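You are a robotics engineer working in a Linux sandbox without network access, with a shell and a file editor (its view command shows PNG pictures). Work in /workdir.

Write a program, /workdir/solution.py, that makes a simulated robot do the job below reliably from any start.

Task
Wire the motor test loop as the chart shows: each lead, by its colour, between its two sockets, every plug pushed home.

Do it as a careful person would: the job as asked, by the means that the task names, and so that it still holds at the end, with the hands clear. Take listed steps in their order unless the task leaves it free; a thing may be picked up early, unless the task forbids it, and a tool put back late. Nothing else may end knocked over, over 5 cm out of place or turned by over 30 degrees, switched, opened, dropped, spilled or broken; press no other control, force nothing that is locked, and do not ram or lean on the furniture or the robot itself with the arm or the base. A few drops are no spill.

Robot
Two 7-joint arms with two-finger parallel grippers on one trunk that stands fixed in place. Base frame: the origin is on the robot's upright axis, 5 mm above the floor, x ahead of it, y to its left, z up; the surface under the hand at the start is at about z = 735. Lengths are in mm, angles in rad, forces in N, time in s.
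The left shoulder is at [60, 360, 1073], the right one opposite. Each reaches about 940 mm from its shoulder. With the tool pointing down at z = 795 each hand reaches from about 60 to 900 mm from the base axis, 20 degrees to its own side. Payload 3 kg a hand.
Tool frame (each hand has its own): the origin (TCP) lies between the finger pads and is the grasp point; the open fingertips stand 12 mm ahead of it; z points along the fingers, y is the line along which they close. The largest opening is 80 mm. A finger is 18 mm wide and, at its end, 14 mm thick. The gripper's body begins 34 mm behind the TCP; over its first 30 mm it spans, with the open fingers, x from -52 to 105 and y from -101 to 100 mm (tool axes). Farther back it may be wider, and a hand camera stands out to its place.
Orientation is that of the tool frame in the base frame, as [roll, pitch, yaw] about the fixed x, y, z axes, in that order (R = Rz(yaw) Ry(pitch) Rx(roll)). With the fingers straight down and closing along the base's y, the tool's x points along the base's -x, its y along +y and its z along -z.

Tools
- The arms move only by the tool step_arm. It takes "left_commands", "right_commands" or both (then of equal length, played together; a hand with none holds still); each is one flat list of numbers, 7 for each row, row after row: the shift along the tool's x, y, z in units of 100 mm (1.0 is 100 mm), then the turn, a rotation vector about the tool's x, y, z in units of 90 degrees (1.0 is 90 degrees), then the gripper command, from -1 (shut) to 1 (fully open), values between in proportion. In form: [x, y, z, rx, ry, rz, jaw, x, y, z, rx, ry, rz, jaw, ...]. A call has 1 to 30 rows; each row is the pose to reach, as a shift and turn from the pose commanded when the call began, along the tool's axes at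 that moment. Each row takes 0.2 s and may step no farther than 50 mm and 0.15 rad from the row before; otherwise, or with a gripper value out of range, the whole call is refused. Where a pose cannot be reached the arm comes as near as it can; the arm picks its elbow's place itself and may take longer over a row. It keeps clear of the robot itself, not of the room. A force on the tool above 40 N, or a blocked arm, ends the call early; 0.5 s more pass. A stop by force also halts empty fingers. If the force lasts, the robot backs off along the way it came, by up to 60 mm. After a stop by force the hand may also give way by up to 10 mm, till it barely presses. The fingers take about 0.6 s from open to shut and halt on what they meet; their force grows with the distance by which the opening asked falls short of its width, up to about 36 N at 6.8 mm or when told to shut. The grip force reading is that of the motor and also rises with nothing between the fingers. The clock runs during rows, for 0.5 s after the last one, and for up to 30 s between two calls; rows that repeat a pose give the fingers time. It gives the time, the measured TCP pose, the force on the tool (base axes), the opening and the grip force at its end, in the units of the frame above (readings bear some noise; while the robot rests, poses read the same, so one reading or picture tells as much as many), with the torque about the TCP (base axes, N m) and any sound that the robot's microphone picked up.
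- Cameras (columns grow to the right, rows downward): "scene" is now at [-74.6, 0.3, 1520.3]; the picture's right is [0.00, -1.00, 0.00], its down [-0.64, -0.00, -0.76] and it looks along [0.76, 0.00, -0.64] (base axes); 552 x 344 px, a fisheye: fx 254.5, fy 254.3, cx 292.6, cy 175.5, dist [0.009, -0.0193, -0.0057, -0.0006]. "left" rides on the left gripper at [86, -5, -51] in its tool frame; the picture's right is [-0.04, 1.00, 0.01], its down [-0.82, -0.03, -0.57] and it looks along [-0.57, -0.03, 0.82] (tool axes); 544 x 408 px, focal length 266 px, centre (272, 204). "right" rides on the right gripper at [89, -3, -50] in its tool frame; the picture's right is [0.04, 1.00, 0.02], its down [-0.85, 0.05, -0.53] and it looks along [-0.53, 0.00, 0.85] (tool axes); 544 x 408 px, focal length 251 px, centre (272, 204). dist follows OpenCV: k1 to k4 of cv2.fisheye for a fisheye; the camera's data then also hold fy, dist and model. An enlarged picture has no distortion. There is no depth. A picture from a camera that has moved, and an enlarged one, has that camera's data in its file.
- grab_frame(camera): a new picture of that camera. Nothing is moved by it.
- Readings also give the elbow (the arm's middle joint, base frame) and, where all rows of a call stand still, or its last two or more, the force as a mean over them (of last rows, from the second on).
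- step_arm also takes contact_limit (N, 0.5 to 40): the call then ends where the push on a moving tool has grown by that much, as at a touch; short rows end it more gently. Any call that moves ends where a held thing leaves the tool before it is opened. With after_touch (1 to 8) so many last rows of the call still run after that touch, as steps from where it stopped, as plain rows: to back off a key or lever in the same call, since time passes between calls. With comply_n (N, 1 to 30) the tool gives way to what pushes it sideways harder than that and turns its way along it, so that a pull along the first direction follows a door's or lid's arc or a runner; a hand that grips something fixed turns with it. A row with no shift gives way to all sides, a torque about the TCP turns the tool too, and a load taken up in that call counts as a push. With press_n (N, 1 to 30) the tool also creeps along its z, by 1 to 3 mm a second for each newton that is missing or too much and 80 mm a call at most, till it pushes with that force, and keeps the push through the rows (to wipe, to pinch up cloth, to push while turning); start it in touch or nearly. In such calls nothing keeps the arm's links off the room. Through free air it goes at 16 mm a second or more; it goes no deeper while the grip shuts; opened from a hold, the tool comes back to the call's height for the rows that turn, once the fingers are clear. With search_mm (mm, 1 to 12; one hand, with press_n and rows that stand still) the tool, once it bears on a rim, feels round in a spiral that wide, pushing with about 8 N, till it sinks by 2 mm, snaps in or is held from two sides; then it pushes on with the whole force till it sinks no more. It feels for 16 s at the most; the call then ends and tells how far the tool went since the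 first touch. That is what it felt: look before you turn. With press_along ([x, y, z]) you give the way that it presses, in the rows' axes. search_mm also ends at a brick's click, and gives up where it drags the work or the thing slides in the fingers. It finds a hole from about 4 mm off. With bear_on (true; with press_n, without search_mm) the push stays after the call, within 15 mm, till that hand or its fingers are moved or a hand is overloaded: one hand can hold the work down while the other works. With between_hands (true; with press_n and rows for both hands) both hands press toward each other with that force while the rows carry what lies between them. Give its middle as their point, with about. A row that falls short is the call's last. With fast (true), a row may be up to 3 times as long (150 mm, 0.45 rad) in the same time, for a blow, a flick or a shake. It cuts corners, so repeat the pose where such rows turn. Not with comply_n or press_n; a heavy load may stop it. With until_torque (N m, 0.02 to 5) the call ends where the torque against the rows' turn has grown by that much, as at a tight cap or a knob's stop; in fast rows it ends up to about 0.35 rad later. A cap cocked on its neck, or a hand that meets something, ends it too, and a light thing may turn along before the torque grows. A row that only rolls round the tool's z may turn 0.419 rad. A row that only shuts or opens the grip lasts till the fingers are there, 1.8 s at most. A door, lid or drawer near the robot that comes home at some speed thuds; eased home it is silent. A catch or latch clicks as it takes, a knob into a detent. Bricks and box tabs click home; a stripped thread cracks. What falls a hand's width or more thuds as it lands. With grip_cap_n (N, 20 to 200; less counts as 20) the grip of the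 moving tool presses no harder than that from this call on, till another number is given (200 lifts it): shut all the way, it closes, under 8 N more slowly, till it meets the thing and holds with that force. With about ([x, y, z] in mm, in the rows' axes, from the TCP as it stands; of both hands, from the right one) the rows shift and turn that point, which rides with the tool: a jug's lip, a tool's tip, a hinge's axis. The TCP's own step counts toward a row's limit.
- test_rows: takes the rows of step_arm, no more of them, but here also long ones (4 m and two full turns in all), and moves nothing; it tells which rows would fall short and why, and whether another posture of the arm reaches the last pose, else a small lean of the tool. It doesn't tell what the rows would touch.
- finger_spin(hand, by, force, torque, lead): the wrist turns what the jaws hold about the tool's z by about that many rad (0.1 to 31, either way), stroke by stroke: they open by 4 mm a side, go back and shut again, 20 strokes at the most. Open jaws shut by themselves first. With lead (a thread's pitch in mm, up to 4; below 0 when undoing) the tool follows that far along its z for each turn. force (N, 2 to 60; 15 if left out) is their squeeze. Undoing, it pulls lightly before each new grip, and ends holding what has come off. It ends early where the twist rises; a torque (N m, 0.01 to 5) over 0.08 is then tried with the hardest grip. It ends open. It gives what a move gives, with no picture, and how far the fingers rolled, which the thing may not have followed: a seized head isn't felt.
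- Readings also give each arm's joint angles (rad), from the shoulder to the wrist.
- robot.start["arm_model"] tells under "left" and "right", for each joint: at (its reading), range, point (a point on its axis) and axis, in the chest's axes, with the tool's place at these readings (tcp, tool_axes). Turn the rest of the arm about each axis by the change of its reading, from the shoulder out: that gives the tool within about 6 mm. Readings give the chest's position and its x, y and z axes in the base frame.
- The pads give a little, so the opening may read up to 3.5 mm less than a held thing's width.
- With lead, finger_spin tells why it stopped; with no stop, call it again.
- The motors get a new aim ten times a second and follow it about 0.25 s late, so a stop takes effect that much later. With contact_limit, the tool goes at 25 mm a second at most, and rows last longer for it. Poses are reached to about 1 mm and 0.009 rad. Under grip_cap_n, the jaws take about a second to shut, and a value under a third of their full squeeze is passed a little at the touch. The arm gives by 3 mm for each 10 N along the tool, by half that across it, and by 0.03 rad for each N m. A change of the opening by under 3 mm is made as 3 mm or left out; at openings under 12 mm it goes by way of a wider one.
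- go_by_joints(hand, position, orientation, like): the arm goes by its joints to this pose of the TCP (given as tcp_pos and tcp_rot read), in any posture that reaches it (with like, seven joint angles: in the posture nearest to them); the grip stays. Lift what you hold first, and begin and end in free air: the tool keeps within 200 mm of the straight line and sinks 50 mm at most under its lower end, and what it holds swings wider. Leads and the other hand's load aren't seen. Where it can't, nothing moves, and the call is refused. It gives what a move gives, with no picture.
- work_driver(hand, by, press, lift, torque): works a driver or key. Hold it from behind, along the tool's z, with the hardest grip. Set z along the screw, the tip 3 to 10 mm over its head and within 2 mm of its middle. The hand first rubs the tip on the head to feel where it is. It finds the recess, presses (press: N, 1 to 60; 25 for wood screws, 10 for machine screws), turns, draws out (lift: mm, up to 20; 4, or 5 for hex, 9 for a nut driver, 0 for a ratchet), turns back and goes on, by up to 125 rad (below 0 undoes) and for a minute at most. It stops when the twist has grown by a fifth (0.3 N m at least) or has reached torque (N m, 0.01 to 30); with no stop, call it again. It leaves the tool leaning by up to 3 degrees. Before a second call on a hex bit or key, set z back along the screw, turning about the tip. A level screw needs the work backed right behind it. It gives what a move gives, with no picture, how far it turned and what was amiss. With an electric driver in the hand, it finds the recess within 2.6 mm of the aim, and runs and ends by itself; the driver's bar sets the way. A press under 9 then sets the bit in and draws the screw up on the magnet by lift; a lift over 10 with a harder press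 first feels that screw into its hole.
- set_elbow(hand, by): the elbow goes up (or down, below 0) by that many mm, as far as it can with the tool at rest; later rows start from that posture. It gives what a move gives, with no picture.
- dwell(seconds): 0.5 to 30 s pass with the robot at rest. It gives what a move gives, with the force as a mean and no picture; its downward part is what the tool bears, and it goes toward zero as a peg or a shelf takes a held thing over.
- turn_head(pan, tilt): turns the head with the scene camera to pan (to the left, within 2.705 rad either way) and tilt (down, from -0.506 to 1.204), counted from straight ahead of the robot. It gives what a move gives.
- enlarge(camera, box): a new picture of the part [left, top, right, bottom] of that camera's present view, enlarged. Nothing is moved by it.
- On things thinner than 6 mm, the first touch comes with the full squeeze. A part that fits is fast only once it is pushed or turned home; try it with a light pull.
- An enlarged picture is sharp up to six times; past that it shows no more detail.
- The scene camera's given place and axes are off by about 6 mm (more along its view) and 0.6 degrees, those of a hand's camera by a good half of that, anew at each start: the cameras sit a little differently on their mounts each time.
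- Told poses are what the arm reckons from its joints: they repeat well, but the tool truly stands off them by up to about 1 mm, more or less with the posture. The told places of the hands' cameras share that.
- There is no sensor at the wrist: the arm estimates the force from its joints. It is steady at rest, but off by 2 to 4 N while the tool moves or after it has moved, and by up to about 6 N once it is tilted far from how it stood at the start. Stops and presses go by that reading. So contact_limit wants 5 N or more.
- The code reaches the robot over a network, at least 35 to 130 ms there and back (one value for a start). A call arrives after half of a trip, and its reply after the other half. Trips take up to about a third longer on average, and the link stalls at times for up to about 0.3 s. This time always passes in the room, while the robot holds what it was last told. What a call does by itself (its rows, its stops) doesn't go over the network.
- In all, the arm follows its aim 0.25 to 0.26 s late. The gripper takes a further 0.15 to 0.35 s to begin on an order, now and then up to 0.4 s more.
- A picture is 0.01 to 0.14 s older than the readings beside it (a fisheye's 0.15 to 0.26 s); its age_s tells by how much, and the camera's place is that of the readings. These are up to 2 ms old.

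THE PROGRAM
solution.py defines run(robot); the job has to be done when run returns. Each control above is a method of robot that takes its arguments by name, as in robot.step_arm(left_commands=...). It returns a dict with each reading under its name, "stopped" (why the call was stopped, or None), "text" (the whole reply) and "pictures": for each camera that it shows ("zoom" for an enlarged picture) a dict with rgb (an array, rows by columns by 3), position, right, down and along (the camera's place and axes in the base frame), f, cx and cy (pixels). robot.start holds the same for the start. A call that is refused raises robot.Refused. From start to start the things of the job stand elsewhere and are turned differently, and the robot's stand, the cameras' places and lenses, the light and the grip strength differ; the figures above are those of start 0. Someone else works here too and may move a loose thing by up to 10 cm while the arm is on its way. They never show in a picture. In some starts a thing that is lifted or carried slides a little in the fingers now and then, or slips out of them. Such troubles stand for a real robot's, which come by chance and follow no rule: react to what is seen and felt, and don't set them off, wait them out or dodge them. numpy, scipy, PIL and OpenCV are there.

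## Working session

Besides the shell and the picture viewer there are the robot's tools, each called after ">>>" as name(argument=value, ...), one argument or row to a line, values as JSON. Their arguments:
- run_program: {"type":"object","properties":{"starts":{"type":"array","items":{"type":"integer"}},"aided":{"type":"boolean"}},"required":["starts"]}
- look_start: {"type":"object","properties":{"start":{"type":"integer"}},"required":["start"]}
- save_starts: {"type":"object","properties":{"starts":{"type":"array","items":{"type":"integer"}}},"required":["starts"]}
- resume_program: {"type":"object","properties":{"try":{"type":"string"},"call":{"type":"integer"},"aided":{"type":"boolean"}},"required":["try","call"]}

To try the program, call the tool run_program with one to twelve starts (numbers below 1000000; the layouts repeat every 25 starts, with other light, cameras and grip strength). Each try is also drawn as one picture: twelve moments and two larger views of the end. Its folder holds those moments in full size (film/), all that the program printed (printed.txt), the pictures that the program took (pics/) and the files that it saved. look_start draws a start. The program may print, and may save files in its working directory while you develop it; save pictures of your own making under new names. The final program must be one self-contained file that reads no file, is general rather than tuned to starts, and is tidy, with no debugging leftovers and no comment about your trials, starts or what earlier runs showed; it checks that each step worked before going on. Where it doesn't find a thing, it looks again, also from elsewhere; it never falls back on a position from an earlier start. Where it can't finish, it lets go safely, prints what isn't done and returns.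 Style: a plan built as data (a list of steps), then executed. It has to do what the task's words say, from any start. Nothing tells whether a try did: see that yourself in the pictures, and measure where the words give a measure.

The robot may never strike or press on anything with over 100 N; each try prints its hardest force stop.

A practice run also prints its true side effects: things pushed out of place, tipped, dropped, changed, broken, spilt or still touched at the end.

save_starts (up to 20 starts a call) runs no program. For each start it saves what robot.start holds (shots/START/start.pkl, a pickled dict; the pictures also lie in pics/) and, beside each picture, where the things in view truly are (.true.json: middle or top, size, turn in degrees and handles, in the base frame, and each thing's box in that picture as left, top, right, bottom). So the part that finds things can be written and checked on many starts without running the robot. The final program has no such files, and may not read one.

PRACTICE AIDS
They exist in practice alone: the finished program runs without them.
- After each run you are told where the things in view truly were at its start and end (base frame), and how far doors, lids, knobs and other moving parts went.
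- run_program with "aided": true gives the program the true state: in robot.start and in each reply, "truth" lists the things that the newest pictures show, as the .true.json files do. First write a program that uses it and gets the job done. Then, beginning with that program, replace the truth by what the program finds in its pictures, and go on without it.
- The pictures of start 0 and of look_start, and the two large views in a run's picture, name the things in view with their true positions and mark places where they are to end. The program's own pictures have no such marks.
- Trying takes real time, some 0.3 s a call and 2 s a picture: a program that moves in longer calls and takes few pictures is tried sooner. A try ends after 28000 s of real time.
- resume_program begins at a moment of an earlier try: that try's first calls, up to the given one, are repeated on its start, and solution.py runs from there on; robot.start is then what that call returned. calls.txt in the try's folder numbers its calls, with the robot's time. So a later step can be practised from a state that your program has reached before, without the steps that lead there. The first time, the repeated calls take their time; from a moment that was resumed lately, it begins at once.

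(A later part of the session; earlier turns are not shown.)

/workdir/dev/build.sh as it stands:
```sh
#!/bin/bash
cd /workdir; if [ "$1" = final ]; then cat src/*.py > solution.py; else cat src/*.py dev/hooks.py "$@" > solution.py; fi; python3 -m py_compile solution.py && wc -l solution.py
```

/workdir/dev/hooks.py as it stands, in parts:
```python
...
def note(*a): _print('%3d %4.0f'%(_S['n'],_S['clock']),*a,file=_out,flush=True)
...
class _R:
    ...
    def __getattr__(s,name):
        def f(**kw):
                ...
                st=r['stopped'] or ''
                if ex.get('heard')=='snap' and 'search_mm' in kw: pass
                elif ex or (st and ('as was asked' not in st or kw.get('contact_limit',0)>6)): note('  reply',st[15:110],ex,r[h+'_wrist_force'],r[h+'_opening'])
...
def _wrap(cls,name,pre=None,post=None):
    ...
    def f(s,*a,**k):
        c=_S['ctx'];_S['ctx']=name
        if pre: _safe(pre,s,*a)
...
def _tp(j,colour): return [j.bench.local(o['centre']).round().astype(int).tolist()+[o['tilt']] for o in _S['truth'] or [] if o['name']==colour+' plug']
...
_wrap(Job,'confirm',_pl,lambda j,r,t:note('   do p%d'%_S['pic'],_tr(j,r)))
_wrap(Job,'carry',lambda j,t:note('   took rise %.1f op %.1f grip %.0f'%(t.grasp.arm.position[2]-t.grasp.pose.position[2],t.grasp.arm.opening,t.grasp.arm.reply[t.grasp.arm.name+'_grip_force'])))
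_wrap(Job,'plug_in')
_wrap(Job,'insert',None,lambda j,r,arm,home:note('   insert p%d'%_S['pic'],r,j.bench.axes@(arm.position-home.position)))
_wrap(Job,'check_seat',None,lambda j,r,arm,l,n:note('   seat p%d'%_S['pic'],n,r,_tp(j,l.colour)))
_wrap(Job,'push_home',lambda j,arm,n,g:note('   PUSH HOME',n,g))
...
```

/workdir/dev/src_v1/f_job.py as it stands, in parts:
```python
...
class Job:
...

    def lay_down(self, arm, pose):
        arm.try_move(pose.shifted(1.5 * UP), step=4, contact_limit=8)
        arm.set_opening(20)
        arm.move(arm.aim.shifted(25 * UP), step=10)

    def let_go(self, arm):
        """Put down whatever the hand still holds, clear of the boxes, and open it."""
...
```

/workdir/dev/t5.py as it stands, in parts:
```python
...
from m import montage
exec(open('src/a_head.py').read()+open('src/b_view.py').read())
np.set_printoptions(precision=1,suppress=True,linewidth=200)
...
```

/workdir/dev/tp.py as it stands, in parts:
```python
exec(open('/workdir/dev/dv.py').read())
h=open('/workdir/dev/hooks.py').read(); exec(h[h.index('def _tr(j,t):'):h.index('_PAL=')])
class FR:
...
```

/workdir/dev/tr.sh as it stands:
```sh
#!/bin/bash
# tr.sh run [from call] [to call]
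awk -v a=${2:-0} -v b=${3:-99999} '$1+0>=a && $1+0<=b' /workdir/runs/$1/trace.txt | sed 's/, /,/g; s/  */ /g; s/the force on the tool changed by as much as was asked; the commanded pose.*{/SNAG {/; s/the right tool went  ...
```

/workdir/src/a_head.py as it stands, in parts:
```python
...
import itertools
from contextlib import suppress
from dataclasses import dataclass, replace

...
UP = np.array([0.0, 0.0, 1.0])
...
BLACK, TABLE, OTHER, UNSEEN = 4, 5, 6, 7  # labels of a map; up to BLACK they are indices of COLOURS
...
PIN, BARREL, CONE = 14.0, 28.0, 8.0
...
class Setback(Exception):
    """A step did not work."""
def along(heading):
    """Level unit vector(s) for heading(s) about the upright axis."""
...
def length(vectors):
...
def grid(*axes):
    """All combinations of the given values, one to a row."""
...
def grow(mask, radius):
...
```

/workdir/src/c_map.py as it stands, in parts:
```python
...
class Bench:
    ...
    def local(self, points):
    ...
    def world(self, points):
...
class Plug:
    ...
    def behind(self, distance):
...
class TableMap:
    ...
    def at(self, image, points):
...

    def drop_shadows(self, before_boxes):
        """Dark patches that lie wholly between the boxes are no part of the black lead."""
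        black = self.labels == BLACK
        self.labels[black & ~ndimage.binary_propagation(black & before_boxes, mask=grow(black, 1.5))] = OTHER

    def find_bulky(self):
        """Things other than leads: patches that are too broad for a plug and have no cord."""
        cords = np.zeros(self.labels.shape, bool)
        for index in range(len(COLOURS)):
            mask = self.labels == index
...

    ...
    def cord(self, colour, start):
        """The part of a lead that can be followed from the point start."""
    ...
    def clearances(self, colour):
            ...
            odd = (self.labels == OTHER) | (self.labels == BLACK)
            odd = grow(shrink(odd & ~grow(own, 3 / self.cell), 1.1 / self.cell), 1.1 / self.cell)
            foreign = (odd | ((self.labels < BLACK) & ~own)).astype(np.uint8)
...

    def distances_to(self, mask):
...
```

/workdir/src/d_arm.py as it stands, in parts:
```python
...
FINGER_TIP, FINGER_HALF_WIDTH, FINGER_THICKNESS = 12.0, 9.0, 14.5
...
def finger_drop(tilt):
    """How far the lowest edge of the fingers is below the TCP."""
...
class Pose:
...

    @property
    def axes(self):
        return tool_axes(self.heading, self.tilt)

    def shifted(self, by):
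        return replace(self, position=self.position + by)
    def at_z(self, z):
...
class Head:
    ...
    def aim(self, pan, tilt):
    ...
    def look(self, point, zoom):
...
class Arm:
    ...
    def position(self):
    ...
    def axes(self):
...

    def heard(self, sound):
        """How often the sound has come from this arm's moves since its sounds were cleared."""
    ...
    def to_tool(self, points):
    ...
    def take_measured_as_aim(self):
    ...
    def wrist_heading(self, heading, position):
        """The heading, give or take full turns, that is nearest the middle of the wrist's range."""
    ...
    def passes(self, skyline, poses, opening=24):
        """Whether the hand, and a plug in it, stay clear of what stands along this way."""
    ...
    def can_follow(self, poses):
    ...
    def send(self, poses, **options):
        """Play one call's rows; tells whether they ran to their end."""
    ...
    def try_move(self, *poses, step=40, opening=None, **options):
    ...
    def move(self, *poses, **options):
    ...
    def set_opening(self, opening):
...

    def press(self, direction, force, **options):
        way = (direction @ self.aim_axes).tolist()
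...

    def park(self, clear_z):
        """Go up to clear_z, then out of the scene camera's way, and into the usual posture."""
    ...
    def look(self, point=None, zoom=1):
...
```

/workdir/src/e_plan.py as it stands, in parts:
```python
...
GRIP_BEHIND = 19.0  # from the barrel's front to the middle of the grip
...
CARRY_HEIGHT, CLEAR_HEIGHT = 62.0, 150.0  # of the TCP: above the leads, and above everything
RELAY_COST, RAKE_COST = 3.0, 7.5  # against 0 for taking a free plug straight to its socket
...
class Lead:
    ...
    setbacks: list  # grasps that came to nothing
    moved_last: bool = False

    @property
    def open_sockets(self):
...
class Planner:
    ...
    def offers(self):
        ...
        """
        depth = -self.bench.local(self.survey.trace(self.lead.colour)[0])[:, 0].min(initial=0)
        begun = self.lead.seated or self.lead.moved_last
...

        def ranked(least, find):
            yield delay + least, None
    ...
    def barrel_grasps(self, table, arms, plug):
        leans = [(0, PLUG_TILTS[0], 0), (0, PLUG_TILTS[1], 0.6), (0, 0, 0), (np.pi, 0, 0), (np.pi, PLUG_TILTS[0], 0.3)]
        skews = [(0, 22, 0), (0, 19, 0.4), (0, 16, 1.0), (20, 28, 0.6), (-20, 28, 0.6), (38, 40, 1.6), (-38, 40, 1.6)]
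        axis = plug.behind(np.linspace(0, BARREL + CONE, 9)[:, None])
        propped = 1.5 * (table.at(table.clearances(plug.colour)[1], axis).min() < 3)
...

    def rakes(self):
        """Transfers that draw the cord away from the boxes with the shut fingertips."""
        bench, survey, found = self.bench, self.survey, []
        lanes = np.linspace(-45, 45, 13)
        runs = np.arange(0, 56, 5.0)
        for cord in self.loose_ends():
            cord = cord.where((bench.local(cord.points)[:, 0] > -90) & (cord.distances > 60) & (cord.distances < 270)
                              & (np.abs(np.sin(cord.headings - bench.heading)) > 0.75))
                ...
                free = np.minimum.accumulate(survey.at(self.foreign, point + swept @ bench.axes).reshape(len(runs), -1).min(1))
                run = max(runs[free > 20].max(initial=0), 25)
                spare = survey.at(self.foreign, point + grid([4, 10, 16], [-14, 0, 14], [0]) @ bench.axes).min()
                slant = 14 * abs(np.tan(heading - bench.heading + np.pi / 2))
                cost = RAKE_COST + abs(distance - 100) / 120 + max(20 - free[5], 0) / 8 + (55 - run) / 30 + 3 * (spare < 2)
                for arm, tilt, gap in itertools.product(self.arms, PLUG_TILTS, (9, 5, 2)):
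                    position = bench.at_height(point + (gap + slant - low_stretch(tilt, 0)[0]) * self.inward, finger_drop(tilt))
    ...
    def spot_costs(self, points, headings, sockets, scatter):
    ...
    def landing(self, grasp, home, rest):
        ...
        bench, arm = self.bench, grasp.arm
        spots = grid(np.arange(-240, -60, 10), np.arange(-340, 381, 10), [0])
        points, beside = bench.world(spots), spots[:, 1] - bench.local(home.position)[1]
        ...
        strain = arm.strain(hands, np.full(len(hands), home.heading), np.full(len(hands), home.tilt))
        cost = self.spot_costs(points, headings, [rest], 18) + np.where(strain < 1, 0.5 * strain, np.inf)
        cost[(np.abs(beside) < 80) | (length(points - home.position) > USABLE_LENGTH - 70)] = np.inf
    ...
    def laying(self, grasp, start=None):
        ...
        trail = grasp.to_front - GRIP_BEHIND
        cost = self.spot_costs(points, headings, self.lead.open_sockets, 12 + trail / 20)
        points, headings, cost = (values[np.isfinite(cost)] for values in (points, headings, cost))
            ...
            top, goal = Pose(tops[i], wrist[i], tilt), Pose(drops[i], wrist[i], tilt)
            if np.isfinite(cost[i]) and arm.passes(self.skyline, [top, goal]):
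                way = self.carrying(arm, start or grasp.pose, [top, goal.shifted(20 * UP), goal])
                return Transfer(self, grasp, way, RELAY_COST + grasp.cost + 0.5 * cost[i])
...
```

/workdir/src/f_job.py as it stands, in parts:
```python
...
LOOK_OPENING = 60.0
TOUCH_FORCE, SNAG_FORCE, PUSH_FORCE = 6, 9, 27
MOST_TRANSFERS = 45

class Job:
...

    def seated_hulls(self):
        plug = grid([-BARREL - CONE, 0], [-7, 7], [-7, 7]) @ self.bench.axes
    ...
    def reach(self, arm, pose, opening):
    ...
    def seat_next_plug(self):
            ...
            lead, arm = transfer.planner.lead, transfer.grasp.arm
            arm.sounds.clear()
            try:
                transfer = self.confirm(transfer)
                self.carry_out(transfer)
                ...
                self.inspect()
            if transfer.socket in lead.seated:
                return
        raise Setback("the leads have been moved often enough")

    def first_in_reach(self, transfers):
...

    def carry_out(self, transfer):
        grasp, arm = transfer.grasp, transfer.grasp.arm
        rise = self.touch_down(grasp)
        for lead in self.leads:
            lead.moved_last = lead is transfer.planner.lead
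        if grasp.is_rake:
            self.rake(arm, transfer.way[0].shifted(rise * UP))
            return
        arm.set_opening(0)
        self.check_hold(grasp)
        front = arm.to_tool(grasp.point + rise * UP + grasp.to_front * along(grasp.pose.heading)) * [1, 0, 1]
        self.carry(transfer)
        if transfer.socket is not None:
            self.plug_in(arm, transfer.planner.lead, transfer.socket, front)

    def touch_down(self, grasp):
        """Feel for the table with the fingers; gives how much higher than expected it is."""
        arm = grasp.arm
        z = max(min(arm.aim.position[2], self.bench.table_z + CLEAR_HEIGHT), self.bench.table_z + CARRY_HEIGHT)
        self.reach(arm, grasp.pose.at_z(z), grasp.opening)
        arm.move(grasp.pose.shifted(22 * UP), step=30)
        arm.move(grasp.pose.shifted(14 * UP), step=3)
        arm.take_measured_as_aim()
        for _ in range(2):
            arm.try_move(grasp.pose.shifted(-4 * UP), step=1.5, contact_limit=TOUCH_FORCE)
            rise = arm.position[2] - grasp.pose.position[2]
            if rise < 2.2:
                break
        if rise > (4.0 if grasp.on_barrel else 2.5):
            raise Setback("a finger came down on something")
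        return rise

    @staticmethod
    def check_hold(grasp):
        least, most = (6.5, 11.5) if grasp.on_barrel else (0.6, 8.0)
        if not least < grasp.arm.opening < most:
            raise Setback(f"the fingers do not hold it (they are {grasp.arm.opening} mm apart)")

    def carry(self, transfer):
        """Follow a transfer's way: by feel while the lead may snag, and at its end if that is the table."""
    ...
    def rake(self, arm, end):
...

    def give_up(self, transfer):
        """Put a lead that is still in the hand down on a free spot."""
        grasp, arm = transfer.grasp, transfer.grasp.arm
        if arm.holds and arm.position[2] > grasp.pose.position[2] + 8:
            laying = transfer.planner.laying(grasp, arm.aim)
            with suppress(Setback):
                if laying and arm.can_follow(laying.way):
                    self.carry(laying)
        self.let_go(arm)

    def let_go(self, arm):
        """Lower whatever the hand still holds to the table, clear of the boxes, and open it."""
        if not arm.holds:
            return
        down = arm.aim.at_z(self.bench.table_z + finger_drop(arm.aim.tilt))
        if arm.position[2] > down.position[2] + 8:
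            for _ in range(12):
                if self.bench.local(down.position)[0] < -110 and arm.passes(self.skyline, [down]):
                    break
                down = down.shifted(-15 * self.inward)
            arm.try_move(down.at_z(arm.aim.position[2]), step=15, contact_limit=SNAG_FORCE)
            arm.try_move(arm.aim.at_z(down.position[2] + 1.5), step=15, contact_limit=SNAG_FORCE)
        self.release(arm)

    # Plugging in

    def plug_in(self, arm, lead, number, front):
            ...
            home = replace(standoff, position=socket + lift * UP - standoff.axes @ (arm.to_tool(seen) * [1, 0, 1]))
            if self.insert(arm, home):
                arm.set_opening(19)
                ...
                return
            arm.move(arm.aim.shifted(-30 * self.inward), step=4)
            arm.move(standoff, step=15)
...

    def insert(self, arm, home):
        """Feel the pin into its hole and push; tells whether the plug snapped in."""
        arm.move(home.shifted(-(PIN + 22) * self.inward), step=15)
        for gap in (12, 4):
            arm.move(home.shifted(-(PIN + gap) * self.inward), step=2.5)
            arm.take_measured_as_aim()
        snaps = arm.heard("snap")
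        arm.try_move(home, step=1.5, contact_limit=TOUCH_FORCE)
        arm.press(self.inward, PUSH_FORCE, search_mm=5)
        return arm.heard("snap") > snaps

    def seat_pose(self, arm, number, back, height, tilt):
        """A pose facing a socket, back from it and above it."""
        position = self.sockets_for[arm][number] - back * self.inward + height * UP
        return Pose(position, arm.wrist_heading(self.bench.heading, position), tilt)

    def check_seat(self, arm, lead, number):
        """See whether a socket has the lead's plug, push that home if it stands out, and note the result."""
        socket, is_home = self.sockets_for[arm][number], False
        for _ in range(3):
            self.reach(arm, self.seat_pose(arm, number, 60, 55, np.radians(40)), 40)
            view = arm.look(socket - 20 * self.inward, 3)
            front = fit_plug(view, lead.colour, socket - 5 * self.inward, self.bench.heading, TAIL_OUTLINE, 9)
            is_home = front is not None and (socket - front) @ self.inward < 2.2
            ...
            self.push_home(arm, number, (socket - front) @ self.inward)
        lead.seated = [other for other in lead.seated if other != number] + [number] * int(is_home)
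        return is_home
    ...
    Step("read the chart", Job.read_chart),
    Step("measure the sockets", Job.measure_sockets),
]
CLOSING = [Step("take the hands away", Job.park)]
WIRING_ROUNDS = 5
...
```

>>> resume_program(
  try="017_start0",
  call=171,
)

```text
start 0: the program ran to its end; ended at 325 s after 7 calls; force stops 0; side effects: tl red lead b is still touched; picture: runs/019_start0/film.png
truly, at the start (base frame, mm): red test lead middle [628.0, -26.0, 738.0]; red plug middle [672.0, 196.0, 741.0], turned -31.0 degrees; red plug middle [633.0, -252.0, 741.0], turned 165.0 degrees; yellow test lead middle [595.0, 81.0, 739.0]; yellow plug middle [668.0, 297.0, 741.0], turned -3.0 degrees; yellow plug middle [531.0, -109.0, 741.0], turned 136.0 degrees; green test lead middle [740.0, 32.0, 739.0]; green plug middle [799.0, 247.0, 741.0], turned 150.0 degrees; green plug middle [739.0, -190.0, 741.0], turned 137.0 degrees; blue test lead middle [584.0, 27.0, 738.0]; blue plug middle [560.0, 270.0, 741.0], turned 7.0 degrees; blue plug middle [608.0, -215.0, 741.0], turned 13.0 degrees; black test lead middle [706.0, 5.0, 738.0]; black plug middle [766.0, 237.0, 741.0], turned -15.0 degrees; black plug middle [727.0, -225.0, 741.0], turned -140.0 degrees; orange fuse link middle [705.0, 452.0, 749.0], turned -154.0 degrees
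truly, at the end (base frame, mm): red test lead middle [667.0, 131.0, 745.0]; red plug middle [784.0, 67.0, 768.0], turned -95.0 degrees; red plug middle [793.0, 196.0, 767.0], turned 101.0 degrees; yellow test lead middle [595.0, 80.0, 739.0]; yellow plug middle [529.0, -115.0, 741.0], turned 137.0 degrees; green test lead middle [631.0, -229.0, 749.0]; green plug middle [745.0, -321.0, 769.0], turned -96.0 degrees; green plug middle [763.0, -146.0, 768.0], turned -97.0 degrees; blue test lead middle [584.0, 27.0, 738.0]; blue plug middle [608.0, -215.0, 741.0], turned 11.0 degrees; black test lead middle [704.0, 5.0, 738.0]; black plug middle [766.0, 237.0, 741.0], turned 139.0 degrees; black plug middle [727.0, -226.0, 741.0], turned -140.0 degrees; orange fuse link middle [705.0, 452.0, 749.0], turned -154.0 degrees; wiring chart middle [1067.0, -44.0, 868.0], turned -94.0 degrees; brown spares box lid flap middle [629.0, -617.0, 737.0], turned to 0.0 degrees (shut 90.0, open 0.0)
truly, parts that move: brown spares box lid flap turns from 90 (shut) to 0 (open) degrees: 0 at the start, 0 to 0 on the way, 0 at the end
p10 302.2 -29.9 [0.1 0.2 0.2] [-9.7  0.5  1.2] [-33.9  36.8  10. ]  
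search 316.2 -31.3 [ 6.7  1.5 -1.8] [ 0.4 -0.8  0.8] [ -1.2 110.4 120. ]  nd): it sank and bears again, or is
-6 317.9 -25.1 [ 7.6  1.7 -1.4] [-15.4   1.2  -1.5] [-229.    77.3  -70. ]  
0 319.7 -30.5 [ 9.2  1.4 -4.4] [-14.3   1.1  -2.2] [-122.6  118.2  170. ]  
+6 321.5 -36.5 [ 8.9  1.5 -6.1] [-12.2  -0.2   2.3] [ 14.2 453.8 280. ]  
+12 323.3 -42.4 [ 8.4  1.4 -6.4] [-16.1   2.4   7.8] [-203.8  522.1  110. ]  
p27 325.0 -42.3 [ 8.5  1.4 -6.3] [-29.7   3.2   8.1] [-170.7  394.8  130. ]
```

```bash
cd /workdir && cat > dev/ed.py <<'E'
def edit(f,*pairs):
    p='/workdir/'+f; s=open(p).read()
    for a,b in zip(pairs[::2],pairs[1::2]):
        if isinstance(a,tuple):
            i=s.index(a[0]); j=s.index(a[1],i) if a[1] else len(s); s=s[:i]+b+s[j:]
        else:
            assert s.count(a)==1,(s.count(a),a); s=s.replace(a,b)
    open(p,'w').write(s)
E
python3 - <<'E'
exec(open('dev/ed.py').read())
edit('src/c_map.py',
('    def drop_shadows','    def find_bulky'),'''    def drop_shadows(self, before_boxes):
        """Dark patches that lie wholly between the boxes or beside other leads are no part of the black lead."""
        black = self.labels == BLACK
        parts, count = ndimage.label(grow(black, 1.5))
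        in_the_open = black & before_boxes & ~grow(self.labels < BLACK, 5 / self.cell)
        areas = np.bincount(parts[in_the_open], minlength=count + 1) * self.cell ** 2
        self.labels[black & (areas < 45)[parts]] = OTHER

''',
"odd & ~grow(own, 3 / self.cell)","odd & ~grow(own, 4 / self.cell)")
edit('src/e_plan.py',
"    moved_last: bool = False\n","    moved_last: bool = False\n    tries: int = 0  # since a plug last went home\n",
("        depth = -self.bench.local(self.survey.trace","        def ranked"),'''        depth = max((-self.bench.local(plug.behind(GRIP_BEHIND))[0] for plug in self.plugs), default=0)
        begun = self.lead.seated or self.lead.moved_last
        delay = (-6 if begun else np.clip(depth - 40, 0, 130) / 6 + depth / 100) + self.lead.tries ** 2 / 3

''',
("        skews = [(0, 22, 0)","        axis = plug.behind"),'''        skews = [(0, 22, 0), (0, 19, 0.4), (0, 16, 1.0), (20, 28, 0.6), (38, 40, 1.6), (52, 56, 2.8)]
        skews += [(-skew, opening, cost) for skew, opening, cost in skews if skew]
''',
"lanes = np.linspace(-45, 45, 13)","lanes = np.linspace(-30, 30, 11)",
"runs = np.arange(0, 56, 5.0)","runs = np.arange(0, 66, 5.0)",
"(cord.distances > 60) & (cord.distances < 270)","(cord.distances > 45) & (cord.distances < 270)",
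"run = max(runs[free > 20].max(initial=0), 25)","run = max(runs[free > 16].max(initial=0), 25)",
"                cost = RAKE_COST + abs(distance - 100) / 120 + max(20 - free[5], 0) / 8 + (55 - run) / 30 + 3 * (spare < 2)\n",
"                cost = RAKE_COST + distance / 120 + max(16 - free[5], 0) / 6 + (65 - run) / 30 + 3 * (spare < 2)\n",
"np.arange(-240, -60, 10), np.arange(-340, 381, 10)","np.arange(-215, -60, 10), np.arange(-340, 381, 10)",
"self.spot_costs(points, headings, [rest], 18)","self.spot_costs(points, headings, [rest], 25)",
"[top, goal.shifted(20 * UP), goal]","[top, goal]")
edit('src/d_arm.py',
("    @property\n    def holds","    def heard"),'''    @property
    def is_shut(self):
        return self.asked_opening == 0

''',
("    def press(self","    def park"),'''    def press(self, direction, force, rows=12, lift=0.0, **options):
        """Push along a direction for some rows, in the first of which the hand rises by lift."""
        poses = [self.aim.shifted(lift * min((row + 1) / 3, 1) * UP) for row in range(rows)]
        self.send(poses, press_n=force, press_along=(direction @ self.aim_axes).tolist(), **options)

''')
edit('src/f_job.py',
"TOUCH_FORCE, SNAG_FORCE, PUSH_FORCE = 6, 9, 27\n","TOUCH_FORCE, SNAG_FORCE, SEARCH_FORCE, ROCK_FORCE, PUSH_FORCE = 6, 9, 9, 14, 27\nSPRING_STROKE = 8.0  # a pin that is less than this short of home only needs pushing\n",
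"    def seated_hulls(self):",'''    def feel_table(self):
        """Better the table's height: each hand touches the freest spot on its side."""
        survey, bench, rises = self.survey(), self.bench, []
        free = survey.distances_to(survey.labels != TABLE)
        for arm in self.arms:
            spots = bench.world(grid(np.arange(-250, -80, 10), arm.side * np.arange(0, 330, 10), [FINGER_TIP]))
            spot = spots[survey.at(free, spots).argmax()]
            pose = Pose(spot, arm.wrist_heading(bench.heading + np.pi, spot), 0.0)
            rises.append(self.touch_down(arm, pose, 15, 8))
            self.park()
        if np.ptp(rises) > 3:
            rises = [min(rises)]
        bench.origin = bench.origin + np.mean(rises) * UP

    def seated_hulls(self):''',
"            arm.sounds.clear()\n","            arm.sounds.clear()\n            lead.tries += 1\n",
"            if transfer.socket in lead.seated:\n","            if transfer.socket in lead.seated:\n                for lead in self.leads:\n                    lead.tries = 0\n",
("    def carry_out","    @staticmethod"),'''    def carry_out(self, transfer):
        grasp, arm, way = transfer.grasp, transfer.grasp.arm, transfer.way
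        rise = self.touch_down(arm, grasp.pose, grasp.opening, 3)
        if rise > (3.0 if grasp.on_barrel else 2.0):
            raise Setback("a finger came down on something")
        for lead in self.leads:
            lead.moved_last = lead is transfer.planner.lead
        if grasp.is_rake:
            self.rake(arm, way[0].shifted(rise * UP))
            return
        arm.set_opening(0)
        self.check_hold(grasp)
        front = arm.to_tool(grasp.point + min(rise, 1) * UP + grasp.to_front * along(grasp.pose.heading)) * [1, 0, 1]
        if not arm.try_move(*way[:2], step=25, contact_limit=SNAG_FORCE):
            self.check_hold(grasp)
            arm.try_move(grasp.pose.at_z(min(way[0].position[2], arm.position[2])), step=14)
            self.lay_down(arm, grasp.pose)
            raise Setback("it is caught on something")
        self.check_hold(grasp)
        if transfer.socket is None:
            arm.move(*way[2:-1], step=14)
            self.lay_down(arm, way[-1])
        else:
            arm.move(*way[2:], step=14)
            self.check_hold(grasp)
            self.plug_in(arm, transfer.planner.lead, transfer.socket, front)

    def touch_down(self, arm, pose, opening, doubt):
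        """Feel for the table with the fingers, slowly within doubt of pose; gives how much higher it is."""
        z = np.clip(arm.aim.position[2] - self.bench.table_z, CARRY_HEIGHT, CLEAR_HEIGHT) + self.bench.table_z
        self.reach(arm, pose.at_z(z), opening)
        arm.move(pose.shifted(22 * UP), step=30)
        arm.move(pose.shifted(14 * UP), step=3)
        arm.take_measured_as_aim()
        arm.try_move(pose.shifted(doubt * UP), step=2, contact_limit=TOUCH_FORCE)
        arm.try_move(pose.shifted(-(doubt + 1) * UP), step=0.8, contact_limit=TOUCH_FORCE)
        return arm.position[2] - pose.position[2]

''',
("    def carry(self","    def rake"),'''    def lay_down(self, arm, pose):
        arm.try_move(pose.shifted(20 * UP), step=14)
        arm.try_move(pose.shifted(2 * UP), step=2.5, contact_limit=SNAG_FORCE)
        self.release(arm)

''',
("    def give_up","    # Plugging in"),'''    def give_up(self, transfer):
        """Put a lead that is still in the hand down on a free spot."""
        grasp, arm = transfer.grasp, transfer.grasp.arm
        if arm.is_shut and arm.opening > 0.6 and arm.position[2] > grasp.pose.position[2] + 8:
            laying = transfer.planner.laying(grasp, arm.aim)
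            if laying and arm.can_follow(laying.way) and arm.try_move(*laying.way[:-1], contact_limit=SNAG_FORCE):
                self.lay_down(arm, laying.way[-1])
        self.let_go(arm)

    def let_go(self, arm):
        """Lower whatever a shut hand may still hold to the table, clear of the boxes, and open it."""
        if not arm.is_shut:
            return
        down = arm.aim.at_z(self.bench.table_z + finger_drop(arm.aim.tilt))
        if arm.position[2] > down.position[2] + 8:
            for _ in range(12):
                if self.bench.local(down.position)[0] < -110 and arm.passes(self.skyline, [down]):
                    break
                down = down.shifted(-15 * self.inward)
            arm.try_move(down.at_z(arm.aim.position[2]), down.shifted(14 * UP), contact_limit=SNAG_FORCE)
        self.release(arm)

''',
("            if self.insert(arm, home):","            arm.move(arm.aim.shifted(-30"),'''            snaps = arm.heard("snap")
            if self.insert(arm, home):
                arm.set_opening(19)
                arm.move(arm.aim.shifted(22 * UP - 6 * self.inward), step=8)
                if not self.check_seat(arm, lead, number, snapped=arm.heard("snap") > snaps):
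                    raise Setback("the plug is not home in its socket")
                return
''',
("    def insert(self","    def seat_pose"),'''    def insert(self, arm, home):
        """Feel the pin into its hole, rock it if it binds, and push; tells whether it is well in."""
        def short():
            return (home.position - arm.position) @ self.inward

        arm.move(home.shifted(-(PIN + 22) * self.inward), step=15)
        for gap in (12, 4):
            arm.move(home.shifted(-(PIN + gap) * self.inward), step=2.5)
            arm.take_measured_as_aim()
        snaps = arm.heard("snap")
        arm.try_move(home, step=1.5, contact_limit=TOUCH_FORCE)
        if short() > SPRING_STROKE:
            arm.press(self.inward, SEARCH_FORCE, rows=3, search_mm=5)
        for lift in (-4, -4, 12, 4):
            if SPRING_STROKE < short() < PIN - 2.5:
                arm.press(self.inward, ROCK_FORCE, rows=8, lift=lift)
        if short() > SPRING_STROKE:
            return False
        in_line = length(home.position - short() * self.inward - arm.position) < 3
        arm.press(self.inward, PUSH_FORCE)
        return arm.heard("snap") > snaps or in_line

''',
("    def check_seat","        lead.seated = [other"),'''    def check_seat(self, arm, lead, number, snapped=True):
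        """See whether a socket has the lead's plug, push that home if it is not, and note the result."""
        socket, is_home = self.sockets_for[arm][number], False
        for pushes in range(3):
            self.reach(arm, self.seat_pose(arm, number, 60, 55, np.radians(40)), 40)
            view = arm.look(socket - 20 * self.inward, 3)
            front = fit_plug(view, lead.colour, socket - 5 * self.inward, self.bench.heading, TAIL_OUTLINE, 9)
            is_home = front is not None and (socket - front) @ self.inward < 2.2 and (snapped or pushes > 0)
            if is_home or front is None:
                break
            self.push_home(arm, number, (socket - front) @ self.inward)
''',
'''    Step("measure the sockets", Job.measure_sockets),
''','''    Step("measure the sockets", Job.measure_sockets),
    Step("feel for the table", Job.feel_table),
''')
edit('src/a_head.py',"from contextlib import suppress\n","")
edit('dev/hooks.py',
("_wrap(Job,'carry',","_wrap(Job,'plug_in')"),'''_wrap(Job,'touch_down',None,lambda j,r,arm,p,o,d:(_S.update(rise=r),(d>3 or o==0 or r>1.5) and note('   touch %.1f op %.1f'%(r,arm.opening))))
_wrap(Arm,'set_opening',None,lambda a,r,o:o==0 and note('   took rise %.1f op %.1f grip %.0f'%(_S['rise'],a.opening,a.reply[a.name+'_grip_force'])))
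_wrap(Arm,'send',None,lambda a,r,*k:_S.get('home') is not None and _S['path'].append((_S['job'].bench.axes@(a.position-_S['home'])).round(1).tolist()))
_fp=fit_plug
def fit_plug(v,c,f,h,o,r):
    g=_fp(v,c,f,h,o,r); _S['fit']=None if g is None else round(float((g-f)@along(h))-5*(o is TAIL_OUTLINE),1); return g
''',
("_wrap(Job,'insert'","_wrap(Job,'check_seat'"),'''_wrap(Job,'insert',lambda j,arm,home:_S.update(home=home.position,path=[]),lambda j,r,arm,home:(note('   insert p%d'%_S['pic'],r and arm.heard('snap'),'nose',_S['fit'],_S['path'][3:]),_S.update(home=None)))
''',
"n,r,_tp(j,l.colour)))","n,r,_S['fit'],_tp(j,l.colour)))",
"ex.get('heard')=='snap' and 'search_mm' in kw: pass","'search_mm' in kw or (ex=={'heard':'snap'} and _S.get('home') is not None): pass",
"c=_S['ctx'];_S['ctx']=name","c=_S['ctx'];_S['ctx']=name if cls is Job else c")
E
sed -i 's/| grep -v "insert p\[0-9\]\* True" //' dev/tr.sh
cat > dev/e30.py <<'E'
_ins=Job.insert
def _weak(j,arm,home):
    global PUSH_FORCE
    PUSH_FORCE=7 if len(j.seated)<2 else 27
    try: return _ins(j,arm,home)
    finally: PUSH_FORCE=27
Job.insert=_weak
E
dev/build.sh dev/e30.py; for a in "017_start0 20" "017_start4 20" "017_start7 21" "013_start1 23" "015_start15 48"; do echo $a; python3 dev/tp.py $a | grep '^   ' | sort -n | head -3; done;  python3 dev/tp.py 017_start7 75 | head -3
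```

```text
1729 solution.py
017_start0 20
   6.2 black R at [-66, -159] lead -47 hand -202 tilt 0 op 25 front 54 cost 0.3/4.2 -> lay [-100, -329] -40
   6.3 black R at [-73, -151] lead -55 hand -30 tilt 15 op 25 front 64 cost 0.7/4.4 -> lay [-117, -332] -80
   7.0 green R at [-45, 5] lead -53 hand -28 tilt 44 op 25 front 182 cost 3.2/6.8 -> lay [-167, -320] -100
017_start4 20
   10.0 black L at [-43, -200] lead -96 hand -28 tilt 44 op 72 front 82 cost 3.7/7.8 -> lay [-203, 356] 100
   10.2 black R at [-43, -200] lead -96 hand -28 tilt 44 op 72 front 82 cost 3.7/8.1 -> lay [-114, -331] -60
   10.4 black R at [-43, -203] lead -97 hand 25 tilt 44 op 52 front 79 cost 3.2/8.2 -> lay [-242, 91] 120
017_start7 21
   6.1 green R at [-67, 133] lead 39 hand 39 tilt 15 op 15 front 147 cost 1.6/5.9 -> lay [-167, -320] -100
   6.8 green L at [-67, 133] lead 39 hand 219 tilt -15 op 15 front 147 cost 1.8/6.6 -> lay [-225, -284] -80
   7.1 green R at [-67, 133] lead 39 hand -141 tilt -15 op 15 front 147 cost 1.6/6.9 -> lay [-186, 343] 60
013_start1 23
   8.2 black R at [-51, -289] lead -86 hand -34 tilt 44 op 56 front 19 cost 3.4/5.0 -> socket 4 top [-93, -280] land [-125, 140] 19
   9.7 black R at [-52, -238] lead -79 hand -21 tilt 44 op 52 front 70 cost 2.9/6.5 -> lay [-131, -320] -100
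   10.1 black R at [-51, -289] lead -86 hand -34 tilt 44 op 56 front 19 cost 3.4/7.0 -> lay [-131, -308] -100
015_start15 48
   8.3 black L at [-35, -206] lead -79 hand -21 tilt 44 op 52 front 122 cost 3.6/8.0 -> lay [-112, -305] -40
   8.3 black R at [-35, -206] lead -79 hand -21 tilt 44 op 52 front 122 cost 3.7/8.1 -> lay [-112, -305] -40
   8.8 green L at [-85, 254] lead 50 hand 50 tilt 30 op 22 front 19 cost 0.0/0.4 -> socket 6 top [-93, 250] land [-215, -220] -34
map 0.4s
blue 15 0.8s [([-253, -275], -117), ([-175, 181], 85)]
   24.9 blue R at [-250, -268] lead -117 hand -117 tilt 30 op 22 front 19 cost 0.0/0.7 -> socket 5 top [-103, -270] land [-135, -180] -25
```

```bash
cd /workdir && sed -i 's|12 + trail / 20|14 + trail / 6|' src/e_plan.py && dev/build.sh dev/e30.py
```

```text
1729 solution.py
```

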